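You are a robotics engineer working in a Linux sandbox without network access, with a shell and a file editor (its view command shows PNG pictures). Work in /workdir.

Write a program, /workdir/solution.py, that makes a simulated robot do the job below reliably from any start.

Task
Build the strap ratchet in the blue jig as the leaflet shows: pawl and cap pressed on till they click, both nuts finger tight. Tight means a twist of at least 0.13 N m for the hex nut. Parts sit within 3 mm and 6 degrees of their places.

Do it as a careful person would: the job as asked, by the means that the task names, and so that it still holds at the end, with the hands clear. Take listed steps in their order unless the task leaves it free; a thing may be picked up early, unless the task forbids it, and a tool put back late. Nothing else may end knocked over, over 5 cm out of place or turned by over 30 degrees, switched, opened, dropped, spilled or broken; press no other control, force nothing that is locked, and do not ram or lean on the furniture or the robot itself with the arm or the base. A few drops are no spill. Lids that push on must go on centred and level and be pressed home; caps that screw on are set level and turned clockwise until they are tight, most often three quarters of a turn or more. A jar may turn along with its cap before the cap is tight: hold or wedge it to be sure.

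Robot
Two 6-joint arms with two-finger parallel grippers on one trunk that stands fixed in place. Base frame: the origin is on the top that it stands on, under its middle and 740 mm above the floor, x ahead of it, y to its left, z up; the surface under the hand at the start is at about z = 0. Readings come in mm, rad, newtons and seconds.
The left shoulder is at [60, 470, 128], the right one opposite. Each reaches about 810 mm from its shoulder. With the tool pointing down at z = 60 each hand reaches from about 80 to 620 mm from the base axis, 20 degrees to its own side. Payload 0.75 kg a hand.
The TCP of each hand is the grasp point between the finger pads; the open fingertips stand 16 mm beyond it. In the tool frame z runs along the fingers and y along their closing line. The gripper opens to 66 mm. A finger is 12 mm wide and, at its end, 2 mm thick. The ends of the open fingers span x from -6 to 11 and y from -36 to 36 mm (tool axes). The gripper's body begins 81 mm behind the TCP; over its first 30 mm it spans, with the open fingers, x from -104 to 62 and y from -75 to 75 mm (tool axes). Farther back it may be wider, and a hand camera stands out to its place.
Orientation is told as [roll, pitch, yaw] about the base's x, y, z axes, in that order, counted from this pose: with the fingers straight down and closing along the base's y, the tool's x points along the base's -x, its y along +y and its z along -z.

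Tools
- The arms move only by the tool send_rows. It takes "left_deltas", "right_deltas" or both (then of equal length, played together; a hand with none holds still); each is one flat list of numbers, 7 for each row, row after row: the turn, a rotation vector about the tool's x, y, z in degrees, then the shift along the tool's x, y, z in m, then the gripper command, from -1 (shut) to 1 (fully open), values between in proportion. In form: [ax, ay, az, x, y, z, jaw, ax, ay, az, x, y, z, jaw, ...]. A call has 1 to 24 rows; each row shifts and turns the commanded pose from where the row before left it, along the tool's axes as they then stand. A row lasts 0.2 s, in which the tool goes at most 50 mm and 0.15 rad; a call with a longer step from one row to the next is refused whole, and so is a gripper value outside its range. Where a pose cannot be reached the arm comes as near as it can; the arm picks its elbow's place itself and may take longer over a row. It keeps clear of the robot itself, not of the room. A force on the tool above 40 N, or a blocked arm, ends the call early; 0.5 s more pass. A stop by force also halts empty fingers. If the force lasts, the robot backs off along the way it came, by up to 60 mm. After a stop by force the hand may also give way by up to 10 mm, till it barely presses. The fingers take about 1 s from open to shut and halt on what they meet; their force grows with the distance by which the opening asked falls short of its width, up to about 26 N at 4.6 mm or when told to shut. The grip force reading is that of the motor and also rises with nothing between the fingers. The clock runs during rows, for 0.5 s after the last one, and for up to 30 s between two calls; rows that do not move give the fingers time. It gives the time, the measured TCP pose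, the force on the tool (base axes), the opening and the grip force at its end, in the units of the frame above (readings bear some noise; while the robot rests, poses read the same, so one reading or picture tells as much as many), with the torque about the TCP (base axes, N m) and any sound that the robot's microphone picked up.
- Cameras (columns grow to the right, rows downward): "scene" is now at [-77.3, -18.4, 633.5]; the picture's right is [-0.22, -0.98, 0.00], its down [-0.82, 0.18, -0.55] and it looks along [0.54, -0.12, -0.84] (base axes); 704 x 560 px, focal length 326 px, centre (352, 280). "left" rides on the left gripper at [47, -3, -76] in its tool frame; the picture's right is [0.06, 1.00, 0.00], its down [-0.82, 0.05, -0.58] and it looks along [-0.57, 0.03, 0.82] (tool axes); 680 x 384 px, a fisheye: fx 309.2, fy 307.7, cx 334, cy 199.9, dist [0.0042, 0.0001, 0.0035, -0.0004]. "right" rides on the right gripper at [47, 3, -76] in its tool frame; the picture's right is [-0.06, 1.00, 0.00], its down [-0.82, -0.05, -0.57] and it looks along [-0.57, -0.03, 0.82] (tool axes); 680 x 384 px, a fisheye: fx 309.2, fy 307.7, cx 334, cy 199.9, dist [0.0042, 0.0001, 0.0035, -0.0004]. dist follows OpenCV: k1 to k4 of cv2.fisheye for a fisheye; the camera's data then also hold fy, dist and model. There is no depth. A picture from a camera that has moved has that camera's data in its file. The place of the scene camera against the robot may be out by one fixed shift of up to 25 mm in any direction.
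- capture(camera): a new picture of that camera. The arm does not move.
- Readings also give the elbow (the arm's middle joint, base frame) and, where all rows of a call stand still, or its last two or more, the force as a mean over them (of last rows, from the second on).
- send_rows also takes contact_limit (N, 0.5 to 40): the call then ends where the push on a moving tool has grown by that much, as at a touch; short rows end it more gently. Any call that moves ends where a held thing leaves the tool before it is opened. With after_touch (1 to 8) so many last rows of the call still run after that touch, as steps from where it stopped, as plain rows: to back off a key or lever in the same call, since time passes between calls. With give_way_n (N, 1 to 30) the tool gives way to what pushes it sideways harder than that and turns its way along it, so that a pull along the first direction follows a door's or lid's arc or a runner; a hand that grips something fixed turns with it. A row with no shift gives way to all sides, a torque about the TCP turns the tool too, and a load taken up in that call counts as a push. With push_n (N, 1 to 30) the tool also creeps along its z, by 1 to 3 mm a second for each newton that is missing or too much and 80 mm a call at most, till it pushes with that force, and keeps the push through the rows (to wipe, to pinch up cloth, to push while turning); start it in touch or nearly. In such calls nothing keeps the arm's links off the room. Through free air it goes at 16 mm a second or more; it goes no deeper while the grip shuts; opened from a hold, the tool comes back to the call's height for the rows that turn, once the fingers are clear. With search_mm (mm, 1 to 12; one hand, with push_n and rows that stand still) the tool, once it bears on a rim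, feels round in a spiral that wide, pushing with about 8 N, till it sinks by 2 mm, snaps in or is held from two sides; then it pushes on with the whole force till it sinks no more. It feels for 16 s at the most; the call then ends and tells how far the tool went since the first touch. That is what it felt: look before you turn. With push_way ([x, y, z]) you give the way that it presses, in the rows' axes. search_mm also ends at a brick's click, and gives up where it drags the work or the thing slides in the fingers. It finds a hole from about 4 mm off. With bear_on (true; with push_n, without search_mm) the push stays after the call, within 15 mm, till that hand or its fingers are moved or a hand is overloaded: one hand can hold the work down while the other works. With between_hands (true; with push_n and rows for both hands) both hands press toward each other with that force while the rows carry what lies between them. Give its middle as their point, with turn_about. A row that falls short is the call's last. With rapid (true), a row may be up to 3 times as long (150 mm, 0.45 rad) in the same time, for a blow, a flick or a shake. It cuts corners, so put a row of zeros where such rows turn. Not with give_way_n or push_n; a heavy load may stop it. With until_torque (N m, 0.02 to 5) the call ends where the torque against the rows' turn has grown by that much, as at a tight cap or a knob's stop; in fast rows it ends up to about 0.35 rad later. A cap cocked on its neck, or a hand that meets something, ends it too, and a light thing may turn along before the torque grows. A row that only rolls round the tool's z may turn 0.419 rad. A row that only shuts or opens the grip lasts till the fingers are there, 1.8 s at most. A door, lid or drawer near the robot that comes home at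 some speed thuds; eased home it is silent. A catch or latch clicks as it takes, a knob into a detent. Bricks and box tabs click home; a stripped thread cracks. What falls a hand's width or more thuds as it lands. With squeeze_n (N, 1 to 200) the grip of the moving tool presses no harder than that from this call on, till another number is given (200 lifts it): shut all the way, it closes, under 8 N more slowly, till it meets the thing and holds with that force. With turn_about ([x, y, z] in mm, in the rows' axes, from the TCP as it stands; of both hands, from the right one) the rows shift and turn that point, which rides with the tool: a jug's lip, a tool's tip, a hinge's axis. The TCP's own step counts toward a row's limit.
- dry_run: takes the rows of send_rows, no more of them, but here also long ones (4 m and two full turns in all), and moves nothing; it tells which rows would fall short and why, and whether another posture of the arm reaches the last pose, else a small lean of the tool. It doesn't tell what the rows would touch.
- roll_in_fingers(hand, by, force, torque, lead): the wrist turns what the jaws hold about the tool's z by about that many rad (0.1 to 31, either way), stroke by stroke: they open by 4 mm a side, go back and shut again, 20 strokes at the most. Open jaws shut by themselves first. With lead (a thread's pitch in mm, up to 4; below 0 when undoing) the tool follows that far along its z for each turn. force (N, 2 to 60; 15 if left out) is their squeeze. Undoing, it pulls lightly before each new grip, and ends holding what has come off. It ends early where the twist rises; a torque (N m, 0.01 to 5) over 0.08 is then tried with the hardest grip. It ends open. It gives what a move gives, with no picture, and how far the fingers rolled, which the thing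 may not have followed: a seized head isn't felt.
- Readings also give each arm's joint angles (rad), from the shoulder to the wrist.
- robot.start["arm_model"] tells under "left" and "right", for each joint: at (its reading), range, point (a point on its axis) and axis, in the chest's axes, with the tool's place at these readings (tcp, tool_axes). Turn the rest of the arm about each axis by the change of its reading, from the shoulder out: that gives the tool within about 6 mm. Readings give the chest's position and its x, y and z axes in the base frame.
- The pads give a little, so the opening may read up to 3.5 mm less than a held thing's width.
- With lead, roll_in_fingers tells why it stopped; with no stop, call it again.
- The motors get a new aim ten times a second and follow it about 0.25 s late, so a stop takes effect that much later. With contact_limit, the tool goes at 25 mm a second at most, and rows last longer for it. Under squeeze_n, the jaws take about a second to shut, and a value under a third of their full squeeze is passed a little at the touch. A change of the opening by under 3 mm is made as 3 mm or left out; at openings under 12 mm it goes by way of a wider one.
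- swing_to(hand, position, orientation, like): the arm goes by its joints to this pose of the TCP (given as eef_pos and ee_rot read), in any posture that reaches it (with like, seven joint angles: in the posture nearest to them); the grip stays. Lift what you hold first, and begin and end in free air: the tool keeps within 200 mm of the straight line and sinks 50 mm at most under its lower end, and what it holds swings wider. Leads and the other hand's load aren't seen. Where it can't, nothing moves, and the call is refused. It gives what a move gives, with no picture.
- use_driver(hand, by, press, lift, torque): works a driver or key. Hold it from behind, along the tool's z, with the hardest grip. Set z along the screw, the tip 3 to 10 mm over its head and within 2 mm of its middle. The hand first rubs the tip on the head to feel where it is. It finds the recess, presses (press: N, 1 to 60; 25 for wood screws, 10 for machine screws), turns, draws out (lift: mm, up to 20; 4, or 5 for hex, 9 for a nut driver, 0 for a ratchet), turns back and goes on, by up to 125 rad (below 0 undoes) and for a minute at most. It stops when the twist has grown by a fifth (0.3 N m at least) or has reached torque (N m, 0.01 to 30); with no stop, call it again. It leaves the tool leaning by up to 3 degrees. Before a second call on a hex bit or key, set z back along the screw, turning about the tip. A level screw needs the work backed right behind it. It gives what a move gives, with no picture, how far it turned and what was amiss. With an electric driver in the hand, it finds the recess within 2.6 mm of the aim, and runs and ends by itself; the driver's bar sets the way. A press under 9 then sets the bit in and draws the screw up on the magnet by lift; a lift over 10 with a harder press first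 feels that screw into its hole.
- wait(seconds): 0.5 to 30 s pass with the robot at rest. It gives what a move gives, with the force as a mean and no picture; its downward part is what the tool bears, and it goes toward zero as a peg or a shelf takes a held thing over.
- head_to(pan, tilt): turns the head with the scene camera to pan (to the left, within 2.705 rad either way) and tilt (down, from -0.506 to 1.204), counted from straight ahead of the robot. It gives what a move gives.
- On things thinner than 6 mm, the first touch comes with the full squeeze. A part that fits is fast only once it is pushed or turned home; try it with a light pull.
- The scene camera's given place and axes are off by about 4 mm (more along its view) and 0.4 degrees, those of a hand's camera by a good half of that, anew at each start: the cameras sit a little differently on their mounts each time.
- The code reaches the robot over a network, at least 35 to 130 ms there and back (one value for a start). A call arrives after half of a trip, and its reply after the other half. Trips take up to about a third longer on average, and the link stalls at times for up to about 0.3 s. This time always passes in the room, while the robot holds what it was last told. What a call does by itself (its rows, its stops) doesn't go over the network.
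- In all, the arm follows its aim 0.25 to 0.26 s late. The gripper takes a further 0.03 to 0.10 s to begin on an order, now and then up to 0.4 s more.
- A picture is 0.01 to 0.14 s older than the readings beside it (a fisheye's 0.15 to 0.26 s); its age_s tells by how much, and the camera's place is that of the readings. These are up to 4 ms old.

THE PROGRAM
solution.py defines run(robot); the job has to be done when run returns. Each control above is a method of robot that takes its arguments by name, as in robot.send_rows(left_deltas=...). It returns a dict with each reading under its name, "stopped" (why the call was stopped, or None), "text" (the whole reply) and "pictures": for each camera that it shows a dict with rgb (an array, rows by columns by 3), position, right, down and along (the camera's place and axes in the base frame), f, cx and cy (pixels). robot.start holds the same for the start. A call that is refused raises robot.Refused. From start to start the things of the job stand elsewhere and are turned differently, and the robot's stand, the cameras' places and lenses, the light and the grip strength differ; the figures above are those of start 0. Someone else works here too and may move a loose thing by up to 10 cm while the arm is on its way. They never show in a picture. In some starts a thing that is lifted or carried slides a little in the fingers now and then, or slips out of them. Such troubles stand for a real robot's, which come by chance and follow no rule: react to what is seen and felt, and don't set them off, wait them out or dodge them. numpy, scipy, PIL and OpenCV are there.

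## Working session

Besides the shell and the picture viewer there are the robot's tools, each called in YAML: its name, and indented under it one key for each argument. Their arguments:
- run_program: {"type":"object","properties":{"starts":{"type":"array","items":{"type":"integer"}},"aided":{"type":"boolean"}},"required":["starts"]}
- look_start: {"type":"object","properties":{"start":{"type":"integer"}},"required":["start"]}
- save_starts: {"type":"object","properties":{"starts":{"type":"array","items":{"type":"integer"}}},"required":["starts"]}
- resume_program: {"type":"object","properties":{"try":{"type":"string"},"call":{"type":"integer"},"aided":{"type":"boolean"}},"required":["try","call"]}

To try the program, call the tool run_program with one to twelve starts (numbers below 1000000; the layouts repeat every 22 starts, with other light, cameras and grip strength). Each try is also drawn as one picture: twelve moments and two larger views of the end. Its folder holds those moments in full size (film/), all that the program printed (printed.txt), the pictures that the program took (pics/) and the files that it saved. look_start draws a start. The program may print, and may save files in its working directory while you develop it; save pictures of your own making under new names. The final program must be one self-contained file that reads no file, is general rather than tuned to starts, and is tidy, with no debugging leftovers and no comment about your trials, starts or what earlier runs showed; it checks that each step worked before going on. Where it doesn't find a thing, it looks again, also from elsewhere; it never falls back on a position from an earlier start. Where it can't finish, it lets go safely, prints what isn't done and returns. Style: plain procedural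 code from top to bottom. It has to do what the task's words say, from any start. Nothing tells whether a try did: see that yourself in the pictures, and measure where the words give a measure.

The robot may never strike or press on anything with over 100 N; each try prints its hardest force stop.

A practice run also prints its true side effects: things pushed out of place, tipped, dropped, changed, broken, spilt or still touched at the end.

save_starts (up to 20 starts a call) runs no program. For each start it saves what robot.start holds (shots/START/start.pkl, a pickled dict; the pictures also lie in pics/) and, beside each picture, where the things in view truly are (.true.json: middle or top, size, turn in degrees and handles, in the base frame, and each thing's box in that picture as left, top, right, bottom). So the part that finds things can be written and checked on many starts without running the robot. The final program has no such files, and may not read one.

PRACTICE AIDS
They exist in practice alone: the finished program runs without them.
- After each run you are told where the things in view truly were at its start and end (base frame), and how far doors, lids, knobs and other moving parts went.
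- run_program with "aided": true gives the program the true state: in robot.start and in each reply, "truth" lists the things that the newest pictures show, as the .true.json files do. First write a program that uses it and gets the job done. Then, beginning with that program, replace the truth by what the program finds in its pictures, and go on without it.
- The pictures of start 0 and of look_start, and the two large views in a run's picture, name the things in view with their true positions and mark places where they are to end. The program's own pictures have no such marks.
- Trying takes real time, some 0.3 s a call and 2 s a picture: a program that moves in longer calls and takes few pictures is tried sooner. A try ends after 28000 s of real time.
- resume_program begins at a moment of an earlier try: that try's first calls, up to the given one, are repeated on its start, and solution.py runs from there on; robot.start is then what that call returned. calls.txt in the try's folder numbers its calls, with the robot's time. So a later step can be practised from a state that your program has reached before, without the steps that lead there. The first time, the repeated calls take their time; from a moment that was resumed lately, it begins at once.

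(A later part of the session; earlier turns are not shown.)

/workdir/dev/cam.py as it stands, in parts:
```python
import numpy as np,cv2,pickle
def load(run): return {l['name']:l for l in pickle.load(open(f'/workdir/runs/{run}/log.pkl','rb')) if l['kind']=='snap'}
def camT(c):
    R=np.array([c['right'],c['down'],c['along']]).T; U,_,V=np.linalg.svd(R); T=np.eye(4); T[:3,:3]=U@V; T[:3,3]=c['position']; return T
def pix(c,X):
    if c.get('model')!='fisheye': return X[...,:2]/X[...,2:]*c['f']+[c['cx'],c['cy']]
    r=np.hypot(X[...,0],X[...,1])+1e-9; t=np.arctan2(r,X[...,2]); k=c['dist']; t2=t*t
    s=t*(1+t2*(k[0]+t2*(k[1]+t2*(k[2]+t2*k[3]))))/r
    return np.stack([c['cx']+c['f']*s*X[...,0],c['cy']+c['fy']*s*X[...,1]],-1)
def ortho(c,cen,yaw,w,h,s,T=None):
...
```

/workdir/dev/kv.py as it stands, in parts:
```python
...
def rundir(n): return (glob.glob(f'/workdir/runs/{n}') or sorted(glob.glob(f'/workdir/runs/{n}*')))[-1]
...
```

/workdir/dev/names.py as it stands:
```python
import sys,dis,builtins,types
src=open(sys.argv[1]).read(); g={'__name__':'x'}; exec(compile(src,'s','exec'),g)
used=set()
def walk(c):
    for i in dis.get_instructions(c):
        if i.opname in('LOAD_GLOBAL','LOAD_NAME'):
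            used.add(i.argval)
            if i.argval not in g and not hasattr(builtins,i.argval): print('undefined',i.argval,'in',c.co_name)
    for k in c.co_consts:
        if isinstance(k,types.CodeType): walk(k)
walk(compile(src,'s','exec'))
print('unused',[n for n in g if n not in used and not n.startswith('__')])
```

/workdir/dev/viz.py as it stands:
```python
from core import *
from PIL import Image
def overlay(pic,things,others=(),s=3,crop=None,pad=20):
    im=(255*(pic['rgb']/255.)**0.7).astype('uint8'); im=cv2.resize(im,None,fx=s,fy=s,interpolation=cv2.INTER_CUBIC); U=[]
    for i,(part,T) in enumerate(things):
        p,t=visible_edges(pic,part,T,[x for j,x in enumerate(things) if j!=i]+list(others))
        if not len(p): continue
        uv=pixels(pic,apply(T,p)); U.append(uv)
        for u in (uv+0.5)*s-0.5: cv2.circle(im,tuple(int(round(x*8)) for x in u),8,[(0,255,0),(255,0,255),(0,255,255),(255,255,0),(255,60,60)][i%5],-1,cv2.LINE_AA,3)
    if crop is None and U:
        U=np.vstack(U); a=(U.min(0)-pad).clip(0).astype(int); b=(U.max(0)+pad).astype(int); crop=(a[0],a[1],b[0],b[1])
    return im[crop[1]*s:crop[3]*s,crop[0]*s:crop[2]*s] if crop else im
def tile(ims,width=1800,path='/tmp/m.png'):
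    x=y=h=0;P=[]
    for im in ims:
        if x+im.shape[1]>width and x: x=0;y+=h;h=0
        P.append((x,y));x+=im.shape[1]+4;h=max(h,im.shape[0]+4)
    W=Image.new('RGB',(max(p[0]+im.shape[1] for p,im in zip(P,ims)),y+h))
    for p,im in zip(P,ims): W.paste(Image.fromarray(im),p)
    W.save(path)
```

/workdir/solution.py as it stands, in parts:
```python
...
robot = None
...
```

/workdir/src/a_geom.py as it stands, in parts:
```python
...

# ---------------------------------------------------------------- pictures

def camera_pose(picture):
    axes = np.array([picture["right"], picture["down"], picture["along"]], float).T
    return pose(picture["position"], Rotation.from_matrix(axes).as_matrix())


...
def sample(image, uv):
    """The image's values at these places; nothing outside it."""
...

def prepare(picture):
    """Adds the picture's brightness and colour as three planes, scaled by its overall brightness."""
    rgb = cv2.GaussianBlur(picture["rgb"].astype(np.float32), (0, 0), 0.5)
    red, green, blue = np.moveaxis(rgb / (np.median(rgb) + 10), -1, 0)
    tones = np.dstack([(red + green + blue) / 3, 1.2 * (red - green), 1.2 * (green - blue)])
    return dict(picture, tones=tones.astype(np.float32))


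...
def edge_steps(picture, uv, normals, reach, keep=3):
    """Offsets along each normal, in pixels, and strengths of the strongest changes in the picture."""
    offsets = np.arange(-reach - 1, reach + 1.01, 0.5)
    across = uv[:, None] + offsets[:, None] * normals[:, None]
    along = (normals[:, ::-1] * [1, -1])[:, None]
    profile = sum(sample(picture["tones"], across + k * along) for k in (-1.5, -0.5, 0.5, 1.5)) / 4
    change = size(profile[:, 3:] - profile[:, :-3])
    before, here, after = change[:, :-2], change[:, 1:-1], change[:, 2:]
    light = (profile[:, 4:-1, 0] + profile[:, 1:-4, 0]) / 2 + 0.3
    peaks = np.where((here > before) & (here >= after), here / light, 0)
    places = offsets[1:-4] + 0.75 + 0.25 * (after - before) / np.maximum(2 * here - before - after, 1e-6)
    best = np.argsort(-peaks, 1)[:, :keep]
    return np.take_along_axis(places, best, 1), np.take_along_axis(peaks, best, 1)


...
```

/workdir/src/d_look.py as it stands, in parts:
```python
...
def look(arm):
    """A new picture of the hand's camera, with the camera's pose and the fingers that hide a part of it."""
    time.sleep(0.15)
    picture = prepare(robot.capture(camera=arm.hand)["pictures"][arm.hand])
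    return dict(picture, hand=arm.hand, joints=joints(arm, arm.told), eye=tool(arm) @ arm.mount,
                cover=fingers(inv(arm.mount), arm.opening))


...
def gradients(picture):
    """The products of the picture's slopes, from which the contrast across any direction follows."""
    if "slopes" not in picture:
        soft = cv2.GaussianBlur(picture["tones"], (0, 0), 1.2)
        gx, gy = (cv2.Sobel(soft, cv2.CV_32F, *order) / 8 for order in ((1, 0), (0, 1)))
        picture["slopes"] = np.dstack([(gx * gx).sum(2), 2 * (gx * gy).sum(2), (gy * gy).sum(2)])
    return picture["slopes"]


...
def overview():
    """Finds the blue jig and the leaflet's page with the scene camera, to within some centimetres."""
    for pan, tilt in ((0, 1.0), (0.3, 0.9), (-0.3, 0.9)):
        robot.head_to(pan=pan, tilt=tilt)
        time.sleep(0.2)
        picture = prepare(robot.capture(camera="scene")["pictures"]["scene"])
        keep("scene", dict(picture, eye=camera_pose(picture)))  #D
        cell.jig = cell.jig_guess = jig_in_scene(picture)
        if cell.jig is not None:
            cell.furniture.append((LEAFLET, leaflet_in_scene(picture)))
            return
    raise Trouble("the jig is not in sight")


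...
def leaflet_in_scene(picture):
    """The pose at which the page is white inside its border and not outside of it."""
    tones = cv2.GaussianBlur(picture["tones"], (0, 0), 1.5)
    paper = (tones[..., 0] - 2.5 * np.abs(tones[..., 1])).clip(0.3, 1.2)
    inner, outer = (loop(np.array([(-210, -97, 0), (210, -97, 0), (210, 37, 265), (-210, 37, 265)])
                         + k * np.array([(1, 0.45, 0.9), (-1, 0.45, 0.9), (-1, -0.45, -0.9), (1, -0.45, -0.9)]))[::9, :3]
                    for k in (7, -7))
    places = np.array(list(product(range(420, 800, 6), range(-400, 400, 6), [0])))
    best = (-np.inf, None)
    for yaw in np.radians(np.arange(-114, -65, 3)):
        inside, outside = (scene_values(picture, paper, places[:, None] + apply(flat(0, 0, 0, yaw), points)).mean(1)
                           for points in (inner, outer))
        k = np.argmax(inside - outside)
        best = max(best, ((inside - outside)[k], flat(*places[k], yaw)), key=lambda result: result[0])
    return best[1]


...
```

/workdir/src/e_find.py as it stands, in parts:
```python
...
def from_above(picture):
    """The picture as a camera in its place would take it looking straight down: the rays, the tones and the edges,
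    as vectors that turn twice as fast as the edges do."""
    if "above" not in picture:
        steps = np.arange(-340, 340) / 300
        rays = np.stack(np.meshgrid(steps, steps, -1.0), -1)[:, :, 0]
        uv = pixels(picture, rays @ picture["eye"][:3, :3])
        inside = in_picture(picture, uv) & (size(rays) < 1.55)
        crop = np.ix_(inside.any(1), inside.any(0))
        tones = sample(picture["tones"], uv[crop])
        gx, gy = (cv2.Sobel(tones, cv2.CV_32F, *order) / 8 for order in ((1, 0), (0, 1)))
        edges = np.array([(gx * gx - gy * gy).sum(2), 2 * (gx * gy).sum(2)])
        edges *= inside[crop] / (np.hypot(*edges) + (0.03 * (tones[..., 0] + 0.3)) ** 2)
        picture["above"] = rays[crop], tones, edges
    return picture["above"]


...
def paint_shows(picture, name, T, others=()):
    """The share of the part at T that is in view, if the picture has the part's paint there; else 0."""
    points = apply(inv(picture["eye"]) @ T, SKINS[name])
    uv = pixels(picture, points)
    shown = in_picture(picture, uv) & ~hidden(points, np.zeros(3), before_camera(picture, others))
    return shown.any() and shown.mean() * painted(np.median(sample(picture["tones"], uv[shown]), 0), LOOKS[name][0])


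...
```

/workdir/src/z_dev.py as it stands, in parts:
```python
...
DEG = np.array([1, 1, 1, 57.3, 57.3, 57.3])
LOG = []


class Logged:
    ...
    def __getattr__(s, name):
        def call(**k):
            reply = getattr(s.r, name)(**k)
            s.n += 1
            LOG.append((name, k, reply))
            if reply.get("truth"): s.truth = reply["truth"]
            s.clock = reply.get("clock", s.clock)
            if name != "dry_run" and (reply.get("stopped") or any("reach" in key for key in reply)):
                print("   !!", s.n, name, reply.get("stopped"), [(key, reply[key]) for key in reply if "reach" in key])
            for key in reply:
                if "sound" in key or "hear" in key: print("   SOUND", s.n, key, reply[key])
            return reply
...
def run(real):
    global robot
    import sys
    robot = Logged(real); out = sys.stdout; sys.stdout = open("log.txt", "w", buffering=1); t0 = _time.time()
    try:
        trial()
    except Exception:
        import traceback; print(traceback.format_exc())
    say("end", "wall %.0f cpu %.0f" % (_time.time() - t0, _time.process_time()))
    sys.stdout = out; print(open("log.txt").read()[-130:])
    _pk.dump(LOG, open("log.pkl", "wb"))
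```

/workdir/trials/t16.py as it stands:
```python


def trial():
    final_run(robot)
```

```bash
cd /workdir && cat lg.sh dev/kv.py dev/sh.py dev/pl2.py; ls runs | tail -20; grep -l prepare dev/*.py; for r in runs/040_start*; do tail -n 1 $r/log.txt 2>/dev/null; done; du -sh runs; df -h . | tail -1
```

```text
#!/usr/bin/env python3
import sys,re,glob
run=sys.argv[1]; a=int(sys.argv[2]) if len(sys.argv)>2 else 0; b=int(sys.argv[3]) if len(sys.argv)>3 else 10**9; pat=sys.argv[4] if len(sys.argv)>4 else '.'
cap=int(sys.argv[5]) if len(sys.argv)>5 else 60
n=0;out=[]
for l in open(f'/workdir/runs/{run}/log.txt'):
    m=re.match(r'\[(\d+) ',l)
    if m: n=int(m.group(1))
    l=re.sub(r'np.float64\(([^)]*)\)',r'\1',l.rstrip()); l=re.sub(' +',' ',l).replace('[ ','['); l=re.sub(r'^\[(\d+) \d+s\]',r'\1',l); l=re.sub(r'(\d\.\d)\d(?=[ \]])',r'\1',l) if re.search('lead|sink|down|put|wig',l) else l
    if a<=n<=b and re.search(pat,l): out.append(l[:160])
print('\n'.join(out[:cap])+('\n... %d more'%(len(out)-cap) if len(out)>cap else ''))
import sys,pickle,glob
sys.path.insert(0,'/workdir/dev')
import core
from core import *
import viz
np.set_printoptions(precision=2,suppress=True,linewidth=200)
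DEG=np.array([1,1,1,57.3,57.3,57.3])
def rundir(n): return (glob.glob(f'/workdir/runs/{n}') or sorted(glob.glob(f'/workdir/runs/{n}*')))[-1]
def keeps(run):
    L=pickle.load(open(rundir(run)+'/log.pkl','rb')); out=[]
    for l in L:
        if l[0]=='keep':
            p=prepare(l[2]); p['tag']=l[1]
            a=[a for a in p['arms'].values() if size((tool(a)@a.mount)[:3,3]-p['eye'][:3,3])<1]
            p['arm']=a[0] if a else None
            p['cover']=fingers(inv(a[0].mount),a[0].opening) if a else []
            out.append(p)
    return out
def ov(p,things,s=3,crop=None,pad=20,label=None):
    im=viz.overlay(p,[(a,inv(p['eye'])@T) for a,T in things],p['cover'],s,crop,pad).copy()
    cv2.putText(im,label or f"{p.get('n')} {p.get('tag')}",(3,14),0,0.5,(255,255,0),1); return im
def raw(p,crop=(0,0,680,384),s=2): return ov(p,[],s,crop)
import json
FULL = {"spool": "slotted spool", "wheel": "toothed wheel", "grip": "handle grip", "sleeve": "spacer sleeve", "cap": "spool cap", "pawl": "locking pawl", "nut": "hex nut","board":"ratchet parts board","rest":"plate rest"}
def truth(s,name): return [t for t in json.load(open(f'/workdir/shots/{s%22}/pics/000_scene.true.json'))['things'] if t['name']==FULL.get(name,name)]
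def survey(run):
    """scan pictures with the converged calibration"""
    d=pickle.load(open(rundir(run)+'/ck_cal.pkl','rb')); K=[p for p in keeps(run) if p['tag'] in('scan','sight','scene')]
    arms.update(d['arms']); cell.__dict__.update(d['cell'].__dict__); fit_arms(); out=[]
    for p in K:
        if p['tag']=='scene': cell.scene=p; continue
        if p['arm'] is None: continue
        a=arms[p['arm'].hand]; a.told=p['arm'].told; p['eye']=tool(a)@a.mount; p['cover']=fingers(inv(a.mount),66); p['hand']=a.hand; out.append(p)
    return out
def around(p,P,r=40,s=4):
    u=pixels(p,apply(inv(p['eye']),P)).astype(int); return raw(p,(max(u[0]-r,0),max(u[1]-r,0),u[0]+r,u[1]+r),s)
def sees(p,P):
    c=apply(inv(p['eye']),np.array([P],float)); return in_picture(p,pixels(p,c),15)[0] and not hidden(c,np.zeros(3),p['cover'])[0]

def calls(run):
    """calls[n] = (name, args, reply) of call n (1-based)"""
    return [e for e in pickle.load(open(rundir(run)+'/log.pkl','rb')) if e[0]!='keep']
"""sh.py RUN n1 n2 ... : overlays of kept pictures at these call numbers"""
import sys; sys.path.insert(0,'/workdir/dev')
from kv import *
K=keeps(sys.argv[1]); ims=[]; seen=set()
for a in sys.argv[2:]:
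    n,_,tag=a.partition(':')
    c=[p for p in K if p['n']==int(n) and tag in p['tag']]
    if not c: print('none',a); continue
    p=c[-1]
    if tag=='' and len(c)>1: print(n,[q['tag'] for q in c])
    things=[(p['shape'] if 'shape' in p else SHAPES[p['name']],p['T'])] if 'T' in p else []
    ims.append(ov(p,things,1,(0,0,680,384)) if 'shape' in p or not things else np.hstack([ov(p,things,2,None,25)]))
viz.tile(ims)
import sys; sys.path.insert(0,'/workdir/dev')
from kv import *
d=pickle.load(open(rundir(sys.argv[1])+'/ck_%s.pkl'%sys.argv[2],'rb')); arms.update(d['arms']); cell.__dict__.update(d['cell'].__dict__)
core.passable=lambda a,T:True
name,mate,place,turns,entry=STEPS[len(cell.built)]
seated=cell.jig@seat(place,mate); places=[seated@pose(turn=a*Z) for a in turns]
for part in [p for p in cell.loose if p.name==name]:
    print(name,middle_of(part))
    for leans in (LEANS,LEANS+(0.7,-0.7)):
      holds=grasps(name,leans,min(part.pose[2,3],places[0][2,3])); things=standing(part)+cell.stands
      for arm in arms.values():
        a=effort(arm,[part.pose],holds,35)[0]; b=effort(arm,places,holds,entry+22)
        c=a+b; print(arm.hand,np.isfinite(a).sum(),np.isfinite(b).sum(),np.isfinite(c).sum())
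        for p,g in list(zip(*np.unravel_index(np.argsort(c,None),c.shape)))[:4]:
            if np.isfinite(c[p,g]): print('   cost %.2f'%c[p,g],'lean %.0f'%(180-57.3*tilt_of(holds[g])),'room %.1f %.1f'%(room(part.pose@holds[g],min(GRASPS[name][2]+12,66),things),room(places[p]@holds[g],GRASPS[name][2]+8,things,entry+22)),joints(arm,places[p]@holds[g]))
arm=arms['right']; holds=grasps(name,LEANS,20); b=effort(arm,places,holds,entry+22)
for p,g in list(zip(*np.unravel_index(np.argsort(b,None),b.shape)))[:8]:
    T=places[p]@holds[g]
    for op in (56,50):
        P=apply(T,gripper_points(op)); P=np.vstack([P+z*Z for z in np.linspace(0,entry+22,4)])
        d=np.array([clearance(x[None],[(cell.assembly,cell.jig)],12) if x[2]<140 else 12 for x in P]); k=d.argmin()
        print('%.2f'%b[p,g],op,'%.1f'%d[k],apply(inv(cell.jig),P[k]),end=' | ')
    print()
037_start17
037_start2
038_start1
038_start17
039_start1
039_start12
039_start17
039_start5
040_start0
040_start10
040_start11
040_start15
040_start17
040_start3
040_start4
040_start5
040_start6
040_start7
040_start8
040_start9
dev/core.py
dev/f2.py
dev/fitshape.py
dev/h1.py
dev/h3.py
dev/kv.py
dev/plan1.py
dev/r12.py
[311 792s] end wall 2747 cpu 293
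[33 81s] sight right [0.78]
[209 580s] end wall 2444 cpu 222
[33 82s] sight right [0.82]
[97 278s]    lead 12 [-0.43 -1.13  9.78  0.3   0.53 -0.  ] pull [-0.9  3.5  8. ]
[33 84s] sight right [0.77]
[34 83s] sight right [0.83]
[1356 2821s] end wall 6957 cpu 276
[672 1368s] end wall 3851 cpu 243
[162 472s] end wall 2412 cpu 322
[34 84s] sight right [0.81]
[34 82s] sight right [0.8]
4.4G	runs
/dev/vda        252G  6.0G   76G   8% /
```

```bash
cd /workdir && grep -n "===== nut" runs/040_start6/log.txt runs/040_start5/log.txt; awk '/===== nut/{f=1} f' runs/040_start6/log.txt | cut -c1-190 | head -120
```

```text
runs/040_start6/log.txt:366:[451 946s] ===== nut plan right from [ 488. -141.    9.] tilt 0 lean -0 turn 0 to [ 355. -115.  105.] [ 0.88  0.58  1.2  -0.    1.37  0.09]
runs/040_start6/log.txt:425:[529 1096s] ===== nut plan_relay right from [ 518. -379.    9.] tilt 0 lean -0 turn 0 to [195.   0.   0.] [1.29 0.79 1.22 0.   1.14 0.24]
runs/040_start6/log.txt:427:[532 1102s] ===== nut plan_relay right from [ 522. -379.    7.] tilt 15 lean -0 turn 0 to [195.   0.   0.] [1.29 0.79 1.22 0.   1.14 0.24]
runs/040_start6/log.txt:429:[535 1109s] ===== nut plan_relay right from [ 523. -380.    7.] tilt 26 lean 10 turn 0 to [195.   0.   0.] [1.22 0.83 1.15 0.17 1.22 1.16]
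runs/040_start6/log.txt:441:[558 1141s] ===== nut plan left from [196.   2.   8.] tilt 0 lean -0 turn -60 to [355.  98.  97.] [-0.9   0.63  1.14 -0.    1.37 -0.1 ]
runs/040_start5/log.txt:395:[475 928s] ===== nut plan right from [244.  46.   7.] tilt 0 lean -0 turn 60 to [350. -14. 102.] [ 1.    0.9   0.66  0.    1.58 -0.05]
runs/040_start5/log.txt:458:[570 1140s] ===== nut plan_relay right from [ 612. -213.    8.] tilt 0 lean 30 turn 0 to [ 510. -385.    0.] [ 0.24  0.47  1.87 -0.39  0.32  0.59]
runs/040_start5/log.txt:475:[596 1192s] ===== nut plan right from [ 513. -384.    3.] tilt 0 lean -0 turn 0 to [350. -14. 102.] [ 1.    0.9   0.66 -0.    1.58 -0.05]
runs/040_start5/log.txt:760:[1057 2251s] ===== nut plan right from [262. -44.   9.] tilt 0 lean -0 turn 0 to [350. -13. 102.] [ 1.01  0.91  0.65 -0.    1.58 -0.05]
runs/040_start5/log.txt:855:[1151 2432s] ===== nut plan right from [230. -34.   7.] tilt 0 lean -0 turn 0 to [350. -14. 102.] [ 1.    0.9   0.66  0.    1.58 -0.05]
runs/040_start5/log.txt:944:[1240 2604s] ===== nut plan right from [231. -34.   7.] tilt 0 lean -0 turn 0 to [350. -14. 102.] [ 1.    0.9   0.66  0.    1.58 -0.05]
[451 946s] ===== nut plan right from [ 488. -141.    9.] tilt 0 lean -0 turn 0 to [ 355. -115.  105.] [ 0.88  0.58  1.2  -0.    1.37  0.09]
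[453 952s] seen nut found 0.91 free 0.92 tilt 1 [-0.19 -0.83  0.16  0.03 -0.04 -0.48]
[454 955s]    down [-0.84 -0.25  3.35] lag -3.2
[455 956s]    down [-0.96 -0.16 -0.94] lag -4.1
[456 958s] closed 18.0 short -0.9
[458 960s]   held found 0.80 [ 0.39 -0.09 -0.04 -0.1  -0.32 -0.69] w 18.0
[458 960s] checkpoint held11
[460 965s]   held found 0.83 [-0.43  0.03  0.41  0.06 -0.41  0.24] w 18.0
[460 965s]   jig found 0.84 [ 0.29 -0.93  0.56  0.    0.   -0.06]
[460 965s]   mate found 0.91 [-0.14  0.88  0.04  0.02 -0.04  0.13]
[461 967s]    lead 18 [-0.88  0.14 17.71 -0.04  0.49 -0.17] pull [0.6 2.4 2.9]
[462 968s]    lead 18 [-0.1   0.37 16.12  0.01  0.49  0.23] pull [0.9 2.2 4.5]
[463 970s]    lead 14 [ 0.22  0.36 15.83  0.01  0.37  0.23] pull [1.1 1.9 2.3]
[464 971s]    lead 13 [-0.54  0.36 11.9  -0.    1.06 -0.05] pull [1.6 2.  3.7]
[465 972s]    sink [-0.51  0.34 11.9  -0.07  0.95 -0.05] pull [ 1.6  2.  -0.3]
[466 974s]    sink [-0.08  0.12 11.72 -0.08  0.67 -0.05] pull [ 1.2  1.9 -4.1]
[467 974s]   held found 0.84 [ 1.14 -0.05 -0.95  0.09 -2.57  0.27] w 18.0
[467 974s]   jig found 0.87 [0.26 0.39 0.5  0.   0.   0.1 ]
[467 974s]   mate found 0.99 [ 0.3  -1.45 -0.04  0.02 -0.01 -0.18]
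[467 974s] put 0 [-0.53  0.14 12.98 -0.2  -1.91 -0.29] pull [ 1.2  1.9 -4.1]
[469 979s]   stroke True q5 2.60 w 18.0 tq 0.02 height 12.3 tips 0.1 lag 0.9
[472 984s]    nut 0.90 [ 0.98  1.19 -1.64] to tool [ 1.43 -0.83  9.49] yaw 1
[473 988s]    down [0.01 0.07 4.05] lag -0.7
[474 989s]    down [-0.29 -0.23 -0.77] lag -1.5
[476 996s]   stroke True q5 2.59 w 18.0 tq 0.09 height 9.2 tips 4.5 lag -2.7
[479 1001s]    nut 0.93 [ 0.11 -0.16  0.09] to tool [ 0.05 -1.23 13.87] yaw 1
[479 1001s]    down [ 0.45 -1.16 -1.41] lag -5.3
[480 1003s]    down [ 0.35 -1.03 -1.71] lag -5.6
[481 1004s]    down [-1.45 -0.18 -1.72] lag -5.6
[482 1006s]    down [-0.37  1.29 -1.39] lag -5.3
[484 1012s]   stroke True q5 2.59 w 18.0 tq 0.02 height 7.8 tips 3.8 lag -7.1
[487 1017s]    nut 0.89 [-0.19  0.2   0.25] to tool [-0.93  0.69 13.43] yaw 1
[487 1017s]    down [ 0.55  1.06 -1.88] lag -7.0
[488 1019s]    down [-0.13  0.19 -1.7 ] lag -6.8
[490 1025s]   stroke True q5 2.59 w 18.0 tq 0.02 height 6.6 tips 4.6 lag -7.5
[493 1031s]    nut 0.92 [-0.99 -0.35  0.13] to tool [-0.89  0.27 14.35] yaw 1
[493 1031s]    down [ 0.68  0.63 -0.97] lag -7.4
[494 1033s]    down [ 0.11  0.08 -0.98] lag -7.4
[496 1039s]   stroke True q5 2.59 w 18.0 tq 0.01 height 5.3 tips 5.7 lag -7.2
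[499 1044s]    nut 0.92 [-0.25  0.1  -0.18] to tool [-0.38  0.07 15.07] yaw 1
[499 1044s]    down [ 0.28  0.19 -0.24] lag -7.8
[501 1051s]   stroke True q5 2.59 w 18.0 tq 0.05 height 3.7 tips 5.2 lag -8.0
[504 1056s]    nut 0.92 [ 0.37 -0.03 -0.3 ] to tool [ 0.1   0.24 14.82] yaw 1
[504 1056s]    down [-0.2   0.23 -0.48] lag -8.5
[506 1063s]   stroke True q5 2.59 w 18.0 tq 0.05 height 1.9 tips 5.8 lag -8.1
[509 1069s]    nut 0.77 [0.19 0.23 0.64] to tool [ 0.41 -0.18 14.62] yaw -0
[509 1069s]    down [-0.3  -0.34 -0.67] lag -8.4
   !! 511 send_rows stopped in row 13 (right hand): the torque grew by the amount asked; the commanded pose is now the measured one []
[511 1074s]   stroke False q5 0.43 w 18.0 tq -0.24 height 1.7 tips 5.3 lag 0.0
[514 1077s]    nut 0.51 [-0.08 -0.66 -0.98] to tool [-1.33  0.23 19.1 ] yaw -0
[516 1080s]    down [-4.21 -1.54  3.85] lag -2.0
[517 1081s]    down [-0.6   0.52  4.03] lag 2.0
[518 1083s]    down [ 0.97 -0.54  2.92] lag 5.0
[519 1084s]    down [ 0.69 -0.08  0.14] lag 5.1
[523 1089s]   tighten friction 0.03 [0.   0.22 0.31 0.38] w 18.4
[528 1096s]   jig found 0.86 [ 0.56 -0.06  0.09  0.    0.    0.02]
[528 1096s] built nut [0.65 0.52 0.64 0.55] [-0.46 -0.1   0.47  0.1  -0.01 -2.49]
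[528 1096s]    paint 0.8181818181818182
[528 1096s] checkpoint built12
[529 1096s] ===== nut plan_relay right from [ 518. -379.    9.] tilt 0 lean -0 turn 0 to [195.   0.   0.] [1.29 0.79 1.22 0.   1.14 0.24]
[531 1102s] seen nut found 0.72 free 0.83 tilt 15 [ 0.91  0.05  0.55  0.01  0.   -0.99]
[532 1102s] ===== nut plan_relay right from [ 522. -379.    7.] tilt 15 lean -0 turn 0 to [195.   0.   0.] [1.29 0.79 1.22 0.   1.14 0.24]
[534 1109s] seen nut found 0.63 free 0.70 tilt 26 [ 0.43 -0.51 -2.88 -1.07  0.08  0.05]
[535 1109s] ===== nut plan_relay right from [ 523. -380.    7.] tilt 26 lean 10 turn 0 to [195.   0.   0.] [1.22 0.83 1.15 0.17 1.22 1.16]
[537 1112s] seen nut found 0.63 free 0.70 tilt 26 [-0.08 -0.06  1.76 -0.61  0.12 -1.23]
[538 1115s]    down [-0.44  1.25  4.83] lag -1.5
[539 1117s]    down [-0.59 -0.11 -0.98] lag -2.5
[540 1118s] closed 18.0 short -1.0
[542 1120s]   held found 0.88 [ 1.45 -0.02 -2.37 -0.19 24.98 -0.58] w 18.0
[545 1129s]   held found 0.94 [ 0.34 -0.06 -0.57  0.08  0.19  0.37] w 18.0
[546 1131s]    sink [ 1.09 -0.38 10.19  0.04  0.5  -0.6 ] pull [-1.5  1.5  2.6]
[547 1132s]    sink [ 0.8   0.15  6.09  0.09  0.45 -0.7 ] pull [-1.2  1.   2.7]
[548 1134s]    sink [ 1.01  0.67  2.3   0.14  0.39 -0.69] pull [-1.4  0.5  2.4]
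[549 1135s]    sink [ 1.37  1.32  1.91  0.29  0.16 -0.76] pull [-1.6 -0.1 -1.2]
[550 1136s]    sink [ 1.39  2.2   1.83  0.57  0.08 -0.57] pull [-1.6 -0.9 -5.1]
[558 1141s] ===== nut plan left from [196.   2.   8.] tilt 0 lean -0 turn -60 to [355.  98.  97.] [-0.9   0.63  1.14 -0.    1.37 -0.1 ]
[563 1158s] seen nut found 0.85 free 0.85 tilt 1 [-0.19 -2.46  2.21 -0.06 -0.02 -0.29]
[564 1162s]    down [ 4.47 -0.94  0.58] lag -5.7
[565 1163s]    down [ 0.02  2.04 -3.76] lag -7.9
[566 1164s]    down [-0.42 -0.19 -4.11] lag -8.2
[567 1166s] closed 18.0 short -4.1
[569 1168s]   held found 0.91 [ 0.08  0.41  0.94  0.27 -0.96  0.16] w 18.0
[569 1168s] checkpoint held12
[571 1173s]   held found 0.88 [-0.02  0.01  0.03  0.33 -0.17  0.46] w 18.0
[571 1173s]   jig found 0.86 [-0.79 -0.93  0.45  0.    0.   -0.01]
[571 1173s]   mate found 0.95 [ 0.39  0.03  0.   -0.06 -0.02  0.33]
[572 1175s]    lead 17 [ 0.45  0.7  15.32  0.65  0.97 -0.21] pull [-1.3  0.1  6.2]
[573 1177s]    lead 17 [ 0.1   0.84 13.36  1.    1.18 -0.24] pull [-1.2 -0.6  8.2]
[574 1178s]    lead 17 [ 0.1   0.85 12.96  1.02  1.19  0.05] pull [-1.1 -1.4  8.5]
[575 1179s]    lead 17 [ 0.02  0.4  12.8   0.87  1.23  0.08] pull [-1.  -1.8  8.7]
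[576 1181s]    lead 10 [ 0.2  -0.25 12.2   0.82  1.2   0.09] pull [-1.2 -1.7  5.1]
[577 1182s]    lead 10 [ 0.28 -0.37 12.1   0.82  1.2   0.09] pull [-1.5 -1.5  2.7]
[578 1184s]    lead 10 [-0.06 -0.32 12.05  0.86  1.36  0.13] pull [-1.5 -1.2  0.2]
[579 1185s]    lead 10 [-0.   -0.27 11.95  1.12  1.46  0.03] pull [-1.5 -1.  -2.2]
[580 1186s]    lead 9 [-0.02 -0.37 11.95  1.12  1.46  0.03] pull [-1.6 -0.7 -4.7]
[581 1188s]    sink [ 0.1  -0.41 11.84  1.03  1.4   0.05] pull [-1.7 -0.7 -6.6]
[582 1189s]    sink [ 0.16 -0.46 11.69  1.03  1.54 -0.24] pull [-1.8 -0.6 -8.4]
[584 1194s]    wiggle [-0.09 -0.88 10.43  1.    1.37 -0.33] pull [-1.6 -0.2 -6.2]
[585 1196s]    sink [ 0.09 -1.47  8.88  0.94  1.47 -0.3 ] pull [-1.9  0.3 -8.6]
[586 1197s]    sink [ 0.44 -2.14  6.3   0.64  1.41 -0.21] pull [ -2.4   0.8 -10. ]
[587 1198s]    sink [ 1.21 -3.24  1.39  0.54  1.33 -0.18] pull [-3.4  1.7 -9.1]
[588 1200s]    sink [ 1.05 -3.23  1.37  0.36  1.22 -0.09] pull [ -3.2   1.7 -12.2]
[589 1201s]    sink [ 1.02 -3.28  1.27  0.04  1.08 -0.03] pull [ -3.1   1.6 -15.2]
[590 1201s]   held found 0.99 [  3.51  -0.11 -10.43  -2.07  -1.65  -1.41] w 16.7
[590 1201s]   jig found 0.90 [ 0.28 -0.6   0.35  0.    0.   -0.05]
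[590 1201s]   mate found 0.94 [ 0.26  0.16  0.01 -0.04 -0.01 -0.03]
[590 1201s] put 0 [-0.16  0.25 12.11 -0.28 -1.58  1.38] pull [ -3.1   1.6 -15.2]
   !! 592 send_rows stopped in row 3 (left hand): the torque grew by the amount asked; the commanded pose is now the measured one []
[592 1205s]   stroke False q5 0.34 w 16.7 tq -0.12 height 12.0 tips -11.0 lag 0.0
[595 1208s]    nut 0.96 [-0.88  0.21 -0.65] to tool [0.81 0.3  0.4 ] yaw 1
[596 1211s]    down [ 1.69 -0.65 13.27] lag 8.5
[597 1213s] TROUBLE the fingers missed the nut
[604 1225s]   jig found 0.76 [-0.4  -1.75  0.5   0.    0.    0.1 ]
[604 1225s] built nut [0.25 0.94 0.95 0.89] [ 0.01  0.44 11.75  0.51 -0.29 20.33]
[604 1225s]    paint 0.9354838709677419
[605 1225s]    nut 0.91 [-1.88  0.34  0.49] to tool [ 2.18  2.38 30.32] yaw -23
[606 1229s]    down [ 2.03 -0.89  2.78] lag -2.0
[607 1230s]    down [-0.02  0.95 -3.2 ] lag -3.9
[609 1234s]   stroke True q5 2.60 w 18.0 tq 0.07 height 11.6 tips 2.1 lag -4.8
[612 1240s]    nut 0.92 [-1.5  -0.88  0.02] to tool [ 1.73  0.06 10.85] yaw 0
```

```bash
cd /workdir && cat dev/slides.py; ./lg.sh 040_start11 120 220 '=====|held|TROUBLE|Stopp|!!|seen|closed|SOUND|Trouble' 40; grep -h "slipped\|left the tool" runs/*/log.txt | cut -c1-200
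```

```text
import sys,re,glob
import numpy as np
for run in sorted(sum([glob.glob('/workdir/runs/%s*/log.txt'%a) for a in sys.argv[1:]],[])):
    out=[];k=0;name=''
    for l in open(run):
        if '=====' in l: name=l.split('=====')[1].split(' plan')[0].strip(); k=0
        m=re.search(r'\[(\d+) .*held found (\S+) \[(.*?)\]',l)
        if m:
            v=np.array(m.group(3).split(),float); k+=1
            if k==2 and (np.abs(v[:3]).max()>1 or np.abs(v[3:]).max()>2): out.append('%s %s %s'%(m.group(1),name,v.round(1)))
        if 'slipped' in l: out.append(l.strip())
    print(run.split('/')[3],out)
121 sweep 31 unseen 147 missing ['upper frame plate'] [('lower h', 0.8), ('lower f', 0.95), ('upper h', 0.97), ('wheel', 1.0), ('wheel', 0.95), ('spool', 0.93),
132 sweep 5 unseen 497 missing [] [('upper f', 0.96)]
132 ===== spool plan right from [86. -334. 49.] tilt 0 lean 30 turn -45 to [344. 0. 16.] [1.09 0.65 1.42 -0.28 0.59 -2.64]
136 seen spool found 0.87 free 0.87 tilt 1 [-0.96 -1.2 -1.87 0.32 0.24 -1.45]
140 closed 21.3 short -0.1
142 held found 0.56 [0.8 0.17 -1.77 -0.49 0.64 0.94] w 21.3
142 checkpoint held0
145 held found 0.76 [-0.28 -0.31 -0.24 0.76 -0.24 -1.1 ] w 21.3
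155 held found 0.64 [2.95 -1.12 1.07 -0.08 5.78 0.96] w 21.3
161 ===== lower handle arm plan_relay left from [418. 241. 68.] tilt 0 lean -0 turn 75 to [195. 105. 0.] [-1.29 0.81 1.13 0. 1.2 -1.03]
165 seen lower handle arm found 0.95 free 0.95 tilt 0 [-0.97 1.2 0.38 0.13 0.05 -0.05]
168 closed 11.1 short -0.2
170 held found 0.77 [0.49 0.45 -0.1 -0.05 -0.74 -0.02] w 11.1
173 held found 0.84 [-0.11 0.03 0.19 0.02 0.14 0.03] w 11.1
182 ===== lower handle arm plan right from [195. 50. 46.] tilt 0 lean -0 turn 105 to [344. 0. 26.] [0.89 0.63 1.34 0. 1.17 0.64]
187 seen lower handle arm found 0.94 free 0.95 tilt 1 [0.08 0.76 -0.11 0.4 0.1 -0.14]
190 closed 11.1 short 0.7
192 held found 0.40 [0.28 -0.03 -5.14 -1.46 -4.8 47.45] w 11.1
192 checkpoint held1
194 held found 0.34 [0.69 0.1 0.77 -0.18 -0.24 -0.09] w 11.1
194 TROUBLE the lower handle arm does not sit in the fingers as it should
199 held found 0.43 [4.94 0.07 0.41 -1.9 3.38 26.35] w 11.2
 !! 201 send_rows stopped in row 3 (right hand): the held thing left the tool; the commanded pose is now the measured one []
 see_held(arm, picture)
 File "solution.py", line 1346, in see_held
 raise Trouble(f"the {arm.held.name} does not sit in the fingers as it should")
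<run_path>.Trouble: the lower handle arm does not sit in the fingers as it should
 raise Trouble(f"the {name} slipped out of the fingers")
<run_path>.Trouble: the lower handle arm slipped out of the fingers
Stopped: the lower handle arm slipped out of the fingers. Not done: lower handle arm, wheel, lower frame plate, grip, sleeve, upper frame plate, wheel, upper ha
   !! 516 send_rows stopped in row 3 (right hand): the held thing left the tool; the commanded pose is now the measured one []
   !! 110 send_rows stopped in row 7 (right hand): the held thing left the tool; the commanded pose is now the measured one []
[110 216s] TROUBLE the spool slipped out of the fingers
   !! 183 send_rows stopped in row 6 (left hand): the held thing left the tool; the commanded pose is now the measured one []
[183 314s] TROUBLE the wheel slipped out of the fingers
   !! 201 send_rows stopped in row 3 (right hand): the held thing left the tool; the commanded pose is now the measured one []
    raise Trouble(f"the {name} slipped out of the fingers")
<run_path>.Trouble: the lower handle arm slipped out of the fingers
Stopped: the lower handle arm slipped out of the fingers. Not done: lower handle arm, wheel, lower frame plate, grip, sleeve, upper frame plate, wheel, upper handle arm, cap, pawl, nut, nut.
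   !! 752 send_rows stopped in row 13 (right hand): the held thing left the tool; the commanded pose is now the measured one []
```

```bash
cd /workdir && ls runs/040_start11 runs/040_start11/film | head -40; cat runs/040_start11/printed.txt | tail -5 | cut -c1-600; cat dev/viz.py
```

```text
runs/040_start11:
calls.txt
ck_built1.pkl
ck_held0.pkl
ck_held1.pkl
ck_survey.pkl
film
film.png
log.pkl
log.txt
pics
printed.txt
solution.py

runs/040_start11/film:
00_0s.png
01_14s.png
02_45s.png
03_65s.png
04_85s.png
05_111s.png
06_160s.png
07_280s.png
08_332s.png
09_395s.png
10_494s.png
11_580s.png
ower frame plate, grip, sleeve, upper frame plate, wheel, upper handle arm, cap, pawl, nut, nut.
[209 580s] end wall 2444 cpu 222

from core import *
from PIL import Image
def overlay(pic,things,others=(),s=3,crop=None,pad=20):
    im=(255*(pic['rgb']/255.)**0.7).astype('uint8'); im=cv2.resize(im,None,fx=s,fy=s,interpolation=cv2.INTER_CUBIC); U=[]
    for i,(part,T) in enumerate(things):
        p,t=visible_edges(pic,part,T,[x for j,x in enumerate(things) if j!=i]+list(others))
        if not len(p): continue
        uv=pixels(pic,apply(T,p)); U.append(uv)
        for u in (uv+0.5)*s-0.5: cv2.circle(im,tuple(int(round(x*8)) for x in u),8,[(0,255,0),(255,0,255),(0,255,255),(255,255,0),(255,60,60)][i%5],-1,cv2.LINE_AA,3)
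    if crop is None and U:
        U=np.vstack(U); a=(U.min(0)-pad).clip(0).astype(int); b=(U.max(0)+pad).astype(int); crop=(a[0],a[1],b[0],b[1])
    return im[crop[1]*s:crop[3]*s,crop[0]*s:crop[2]*s] if crop else im
def tile(ims,width=1800,path='/tmp/m.png'):
    x=y=h=0;P=[]
    for im in ims:
        if x+im.shape[1]>width and x: x=0;y+=h;h=0
        P.append((x,y));x+=im.shape[1]+4;h=max(h,im.shape[0]+4)
    W=Image.new('RGB',(max(p[0]+im.shape[1] for p,im in zip(P,ims)),y+h))
    for p,im in zip(P,ims): W.paste(Image.fromarray(im),p)
    W.save(path)
```

```bash
cd /workdir && cp -r src src_040 && python3 - <<'EOF'
import re
def sub(path, old, new, count=1):
    s=open(path).read()
    assert s.count(old)>=1, (path, old)
    assert count!=1 or s.count(old)==1, (path, old, s.count(old))
    open(path,'w').write(s.replace(old,new))
sub('src/a_geom.py','''def prepare(picture):
    """Adds the picture's brightness and colour as three planes, scaled by its overall brightness."""
    rgb = cv2.GaussianBlur(picture["rgb"].astype(np.float32), (0, 0), 0.5)
    red, green, blue = np.moveaxis(rgb / (np.median(rgb) + 10), -1, 0)
    tones = np.dstack([(red + green + blue) / 3, 1.2 * (red - green), 1.2 * (green - blue)])
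    return dict(picture, tones=tones.astype(np.float32))
''','''def tones_of(picture):
    """The picture's brightness and colour as three planes, scaled by its overall brightness."""
    if latest.get("rgb") is not picture["rgb"]:
        rgb = cv2.GaussianBlur(picture["rgb"].astype(np.float32), (0, 0), 0.5)
        red, green, blue = np.moveaxis(rgb / (np.median(rgb) + 10), -1, 0)
        tones = np.dstack([(red + green + blue) / 3, 1.2 * (red - green), 1.2 * (green - blue)])
        latest.clear()
        latest.update(rgb=picture["rgb"], tones=tones.astype(np.float32))
    return latest["tones"]
''')
sub('src/a_geom.py','''# ---------------------------------------------------------------- pictures
''','''# ---------------------------------------------------------------- pictures

# What has been worked out from the picture that was used last.
latest = {}

''')
sub('src/a_geom.py','sample(picture["tones"], across','sample(tones_of(picture), across')
sub('src/d_look.py','picture = prepare(robot.capture(camera=arm.hand)["pictures"][arm.hand])','picture = robot.capture(camera=arm.hand)["pictures"][arm.hand]')
sub('src/d_look.py','picture = prepare(robot.capture(camera="scene")["pictures"]["scene"])','picture = robot.capture(camera="scene")["pictures"]["scene"]')
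sub('src/d_look.py','''    if "slopes" not in picture:
        soft = cv2.GaussianBlur(picture["tones"], (0, 0), 1.2)
''','''    tones = tones_of(picture)
    if "slopes" not in latest:
        soft = cv2.GaussianBlur(tones, (0, 0), 1.2)
''')
sub('src/d_look.py','picture["slopes"]','latest["slopes"]',2)
sub('src/d_look.py','cv2.GaussianBlur(picture["tones"], (0, 0), 1.5)','cv2.GaussianBlur(tones_of(picture), (0, 0), 1.5)')
sub('src/e_find.py','''    if "above" not in picture:
''','''    tones = tones_of(picture)
    if "above" not in latest:
''')
sub('src/e_find.py','sample(picture["tones"], uv[crop])','sample(tones, uv[crop])')
sub('src/e_find.py','picture["above"]','latest["above"]',2)
sub('src/e_find.py','sample(picture["tones"], uv[shown])','sample(tones_of(picture), uv[shown])')
sub('src/z_dev.py','''LOG = []
''','''

class _Log:
    f = None
    def append(s, x):
        s.f = s.f or open("log.pkl", "wb")
        _pk.dump(x, s.f); s.f.flush()


LOG = _Log()
''')
sub('src/z_dev.py','''    _pk.dump(LOG, open("log.pkl", "wb"))
''','')
sub('src/z_dev.py','''            LOG.append((name, k, reply))
''','''            LOG.append((name, k, {a: b for a, b in reply.items() if a != "pictures"}))
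''')
sub('src/z_dev.py','''"wall %.0f cpu %.0f" % (_time.time() - t0, _time.process_time()))''','''"wall %.0f cpu %.0f rss %d" % (_time.time() - t0, _time.process_time(), __import__("resource").getrusage(0).ru_maxrss // 1000))''')
sub('dev/kv.py','''def keeps(run):
    L=pickle.load(open(rundir(run)+'/log.pkl','rb')); out=[]''','''def load(run):
    f=open(rundir(run)+'/log.pkl','rb'); L=[]
    while True:
        try: L.append(pickle.load(f))
        except Exception: break
    return L[0] if isinstance(L[0],list) else L
def keeps(run):
    L=load(run); out=[]''')
sub('dev/kv.py',"p=prepare(l[2])","p=dict(l[2])")
sub('dev/kv.py',"[e for e in pickle.load(open(rundir(run)+'/log.pkl','rb')) if","[e for e in load(run) if")
EOF
grep -n 'prepare\|\["tones"\]' src/*.py; ./mk.sh /workdir/trials/t16.py; python3 dev/names.py solution.py; python3 dev/sh.py 040_start6 531:seen 534:seen 537:seen 542:hand
```

```text
src/a_geom.py:264:    return latest["tones"]
unused ['_os', 'restore']
```

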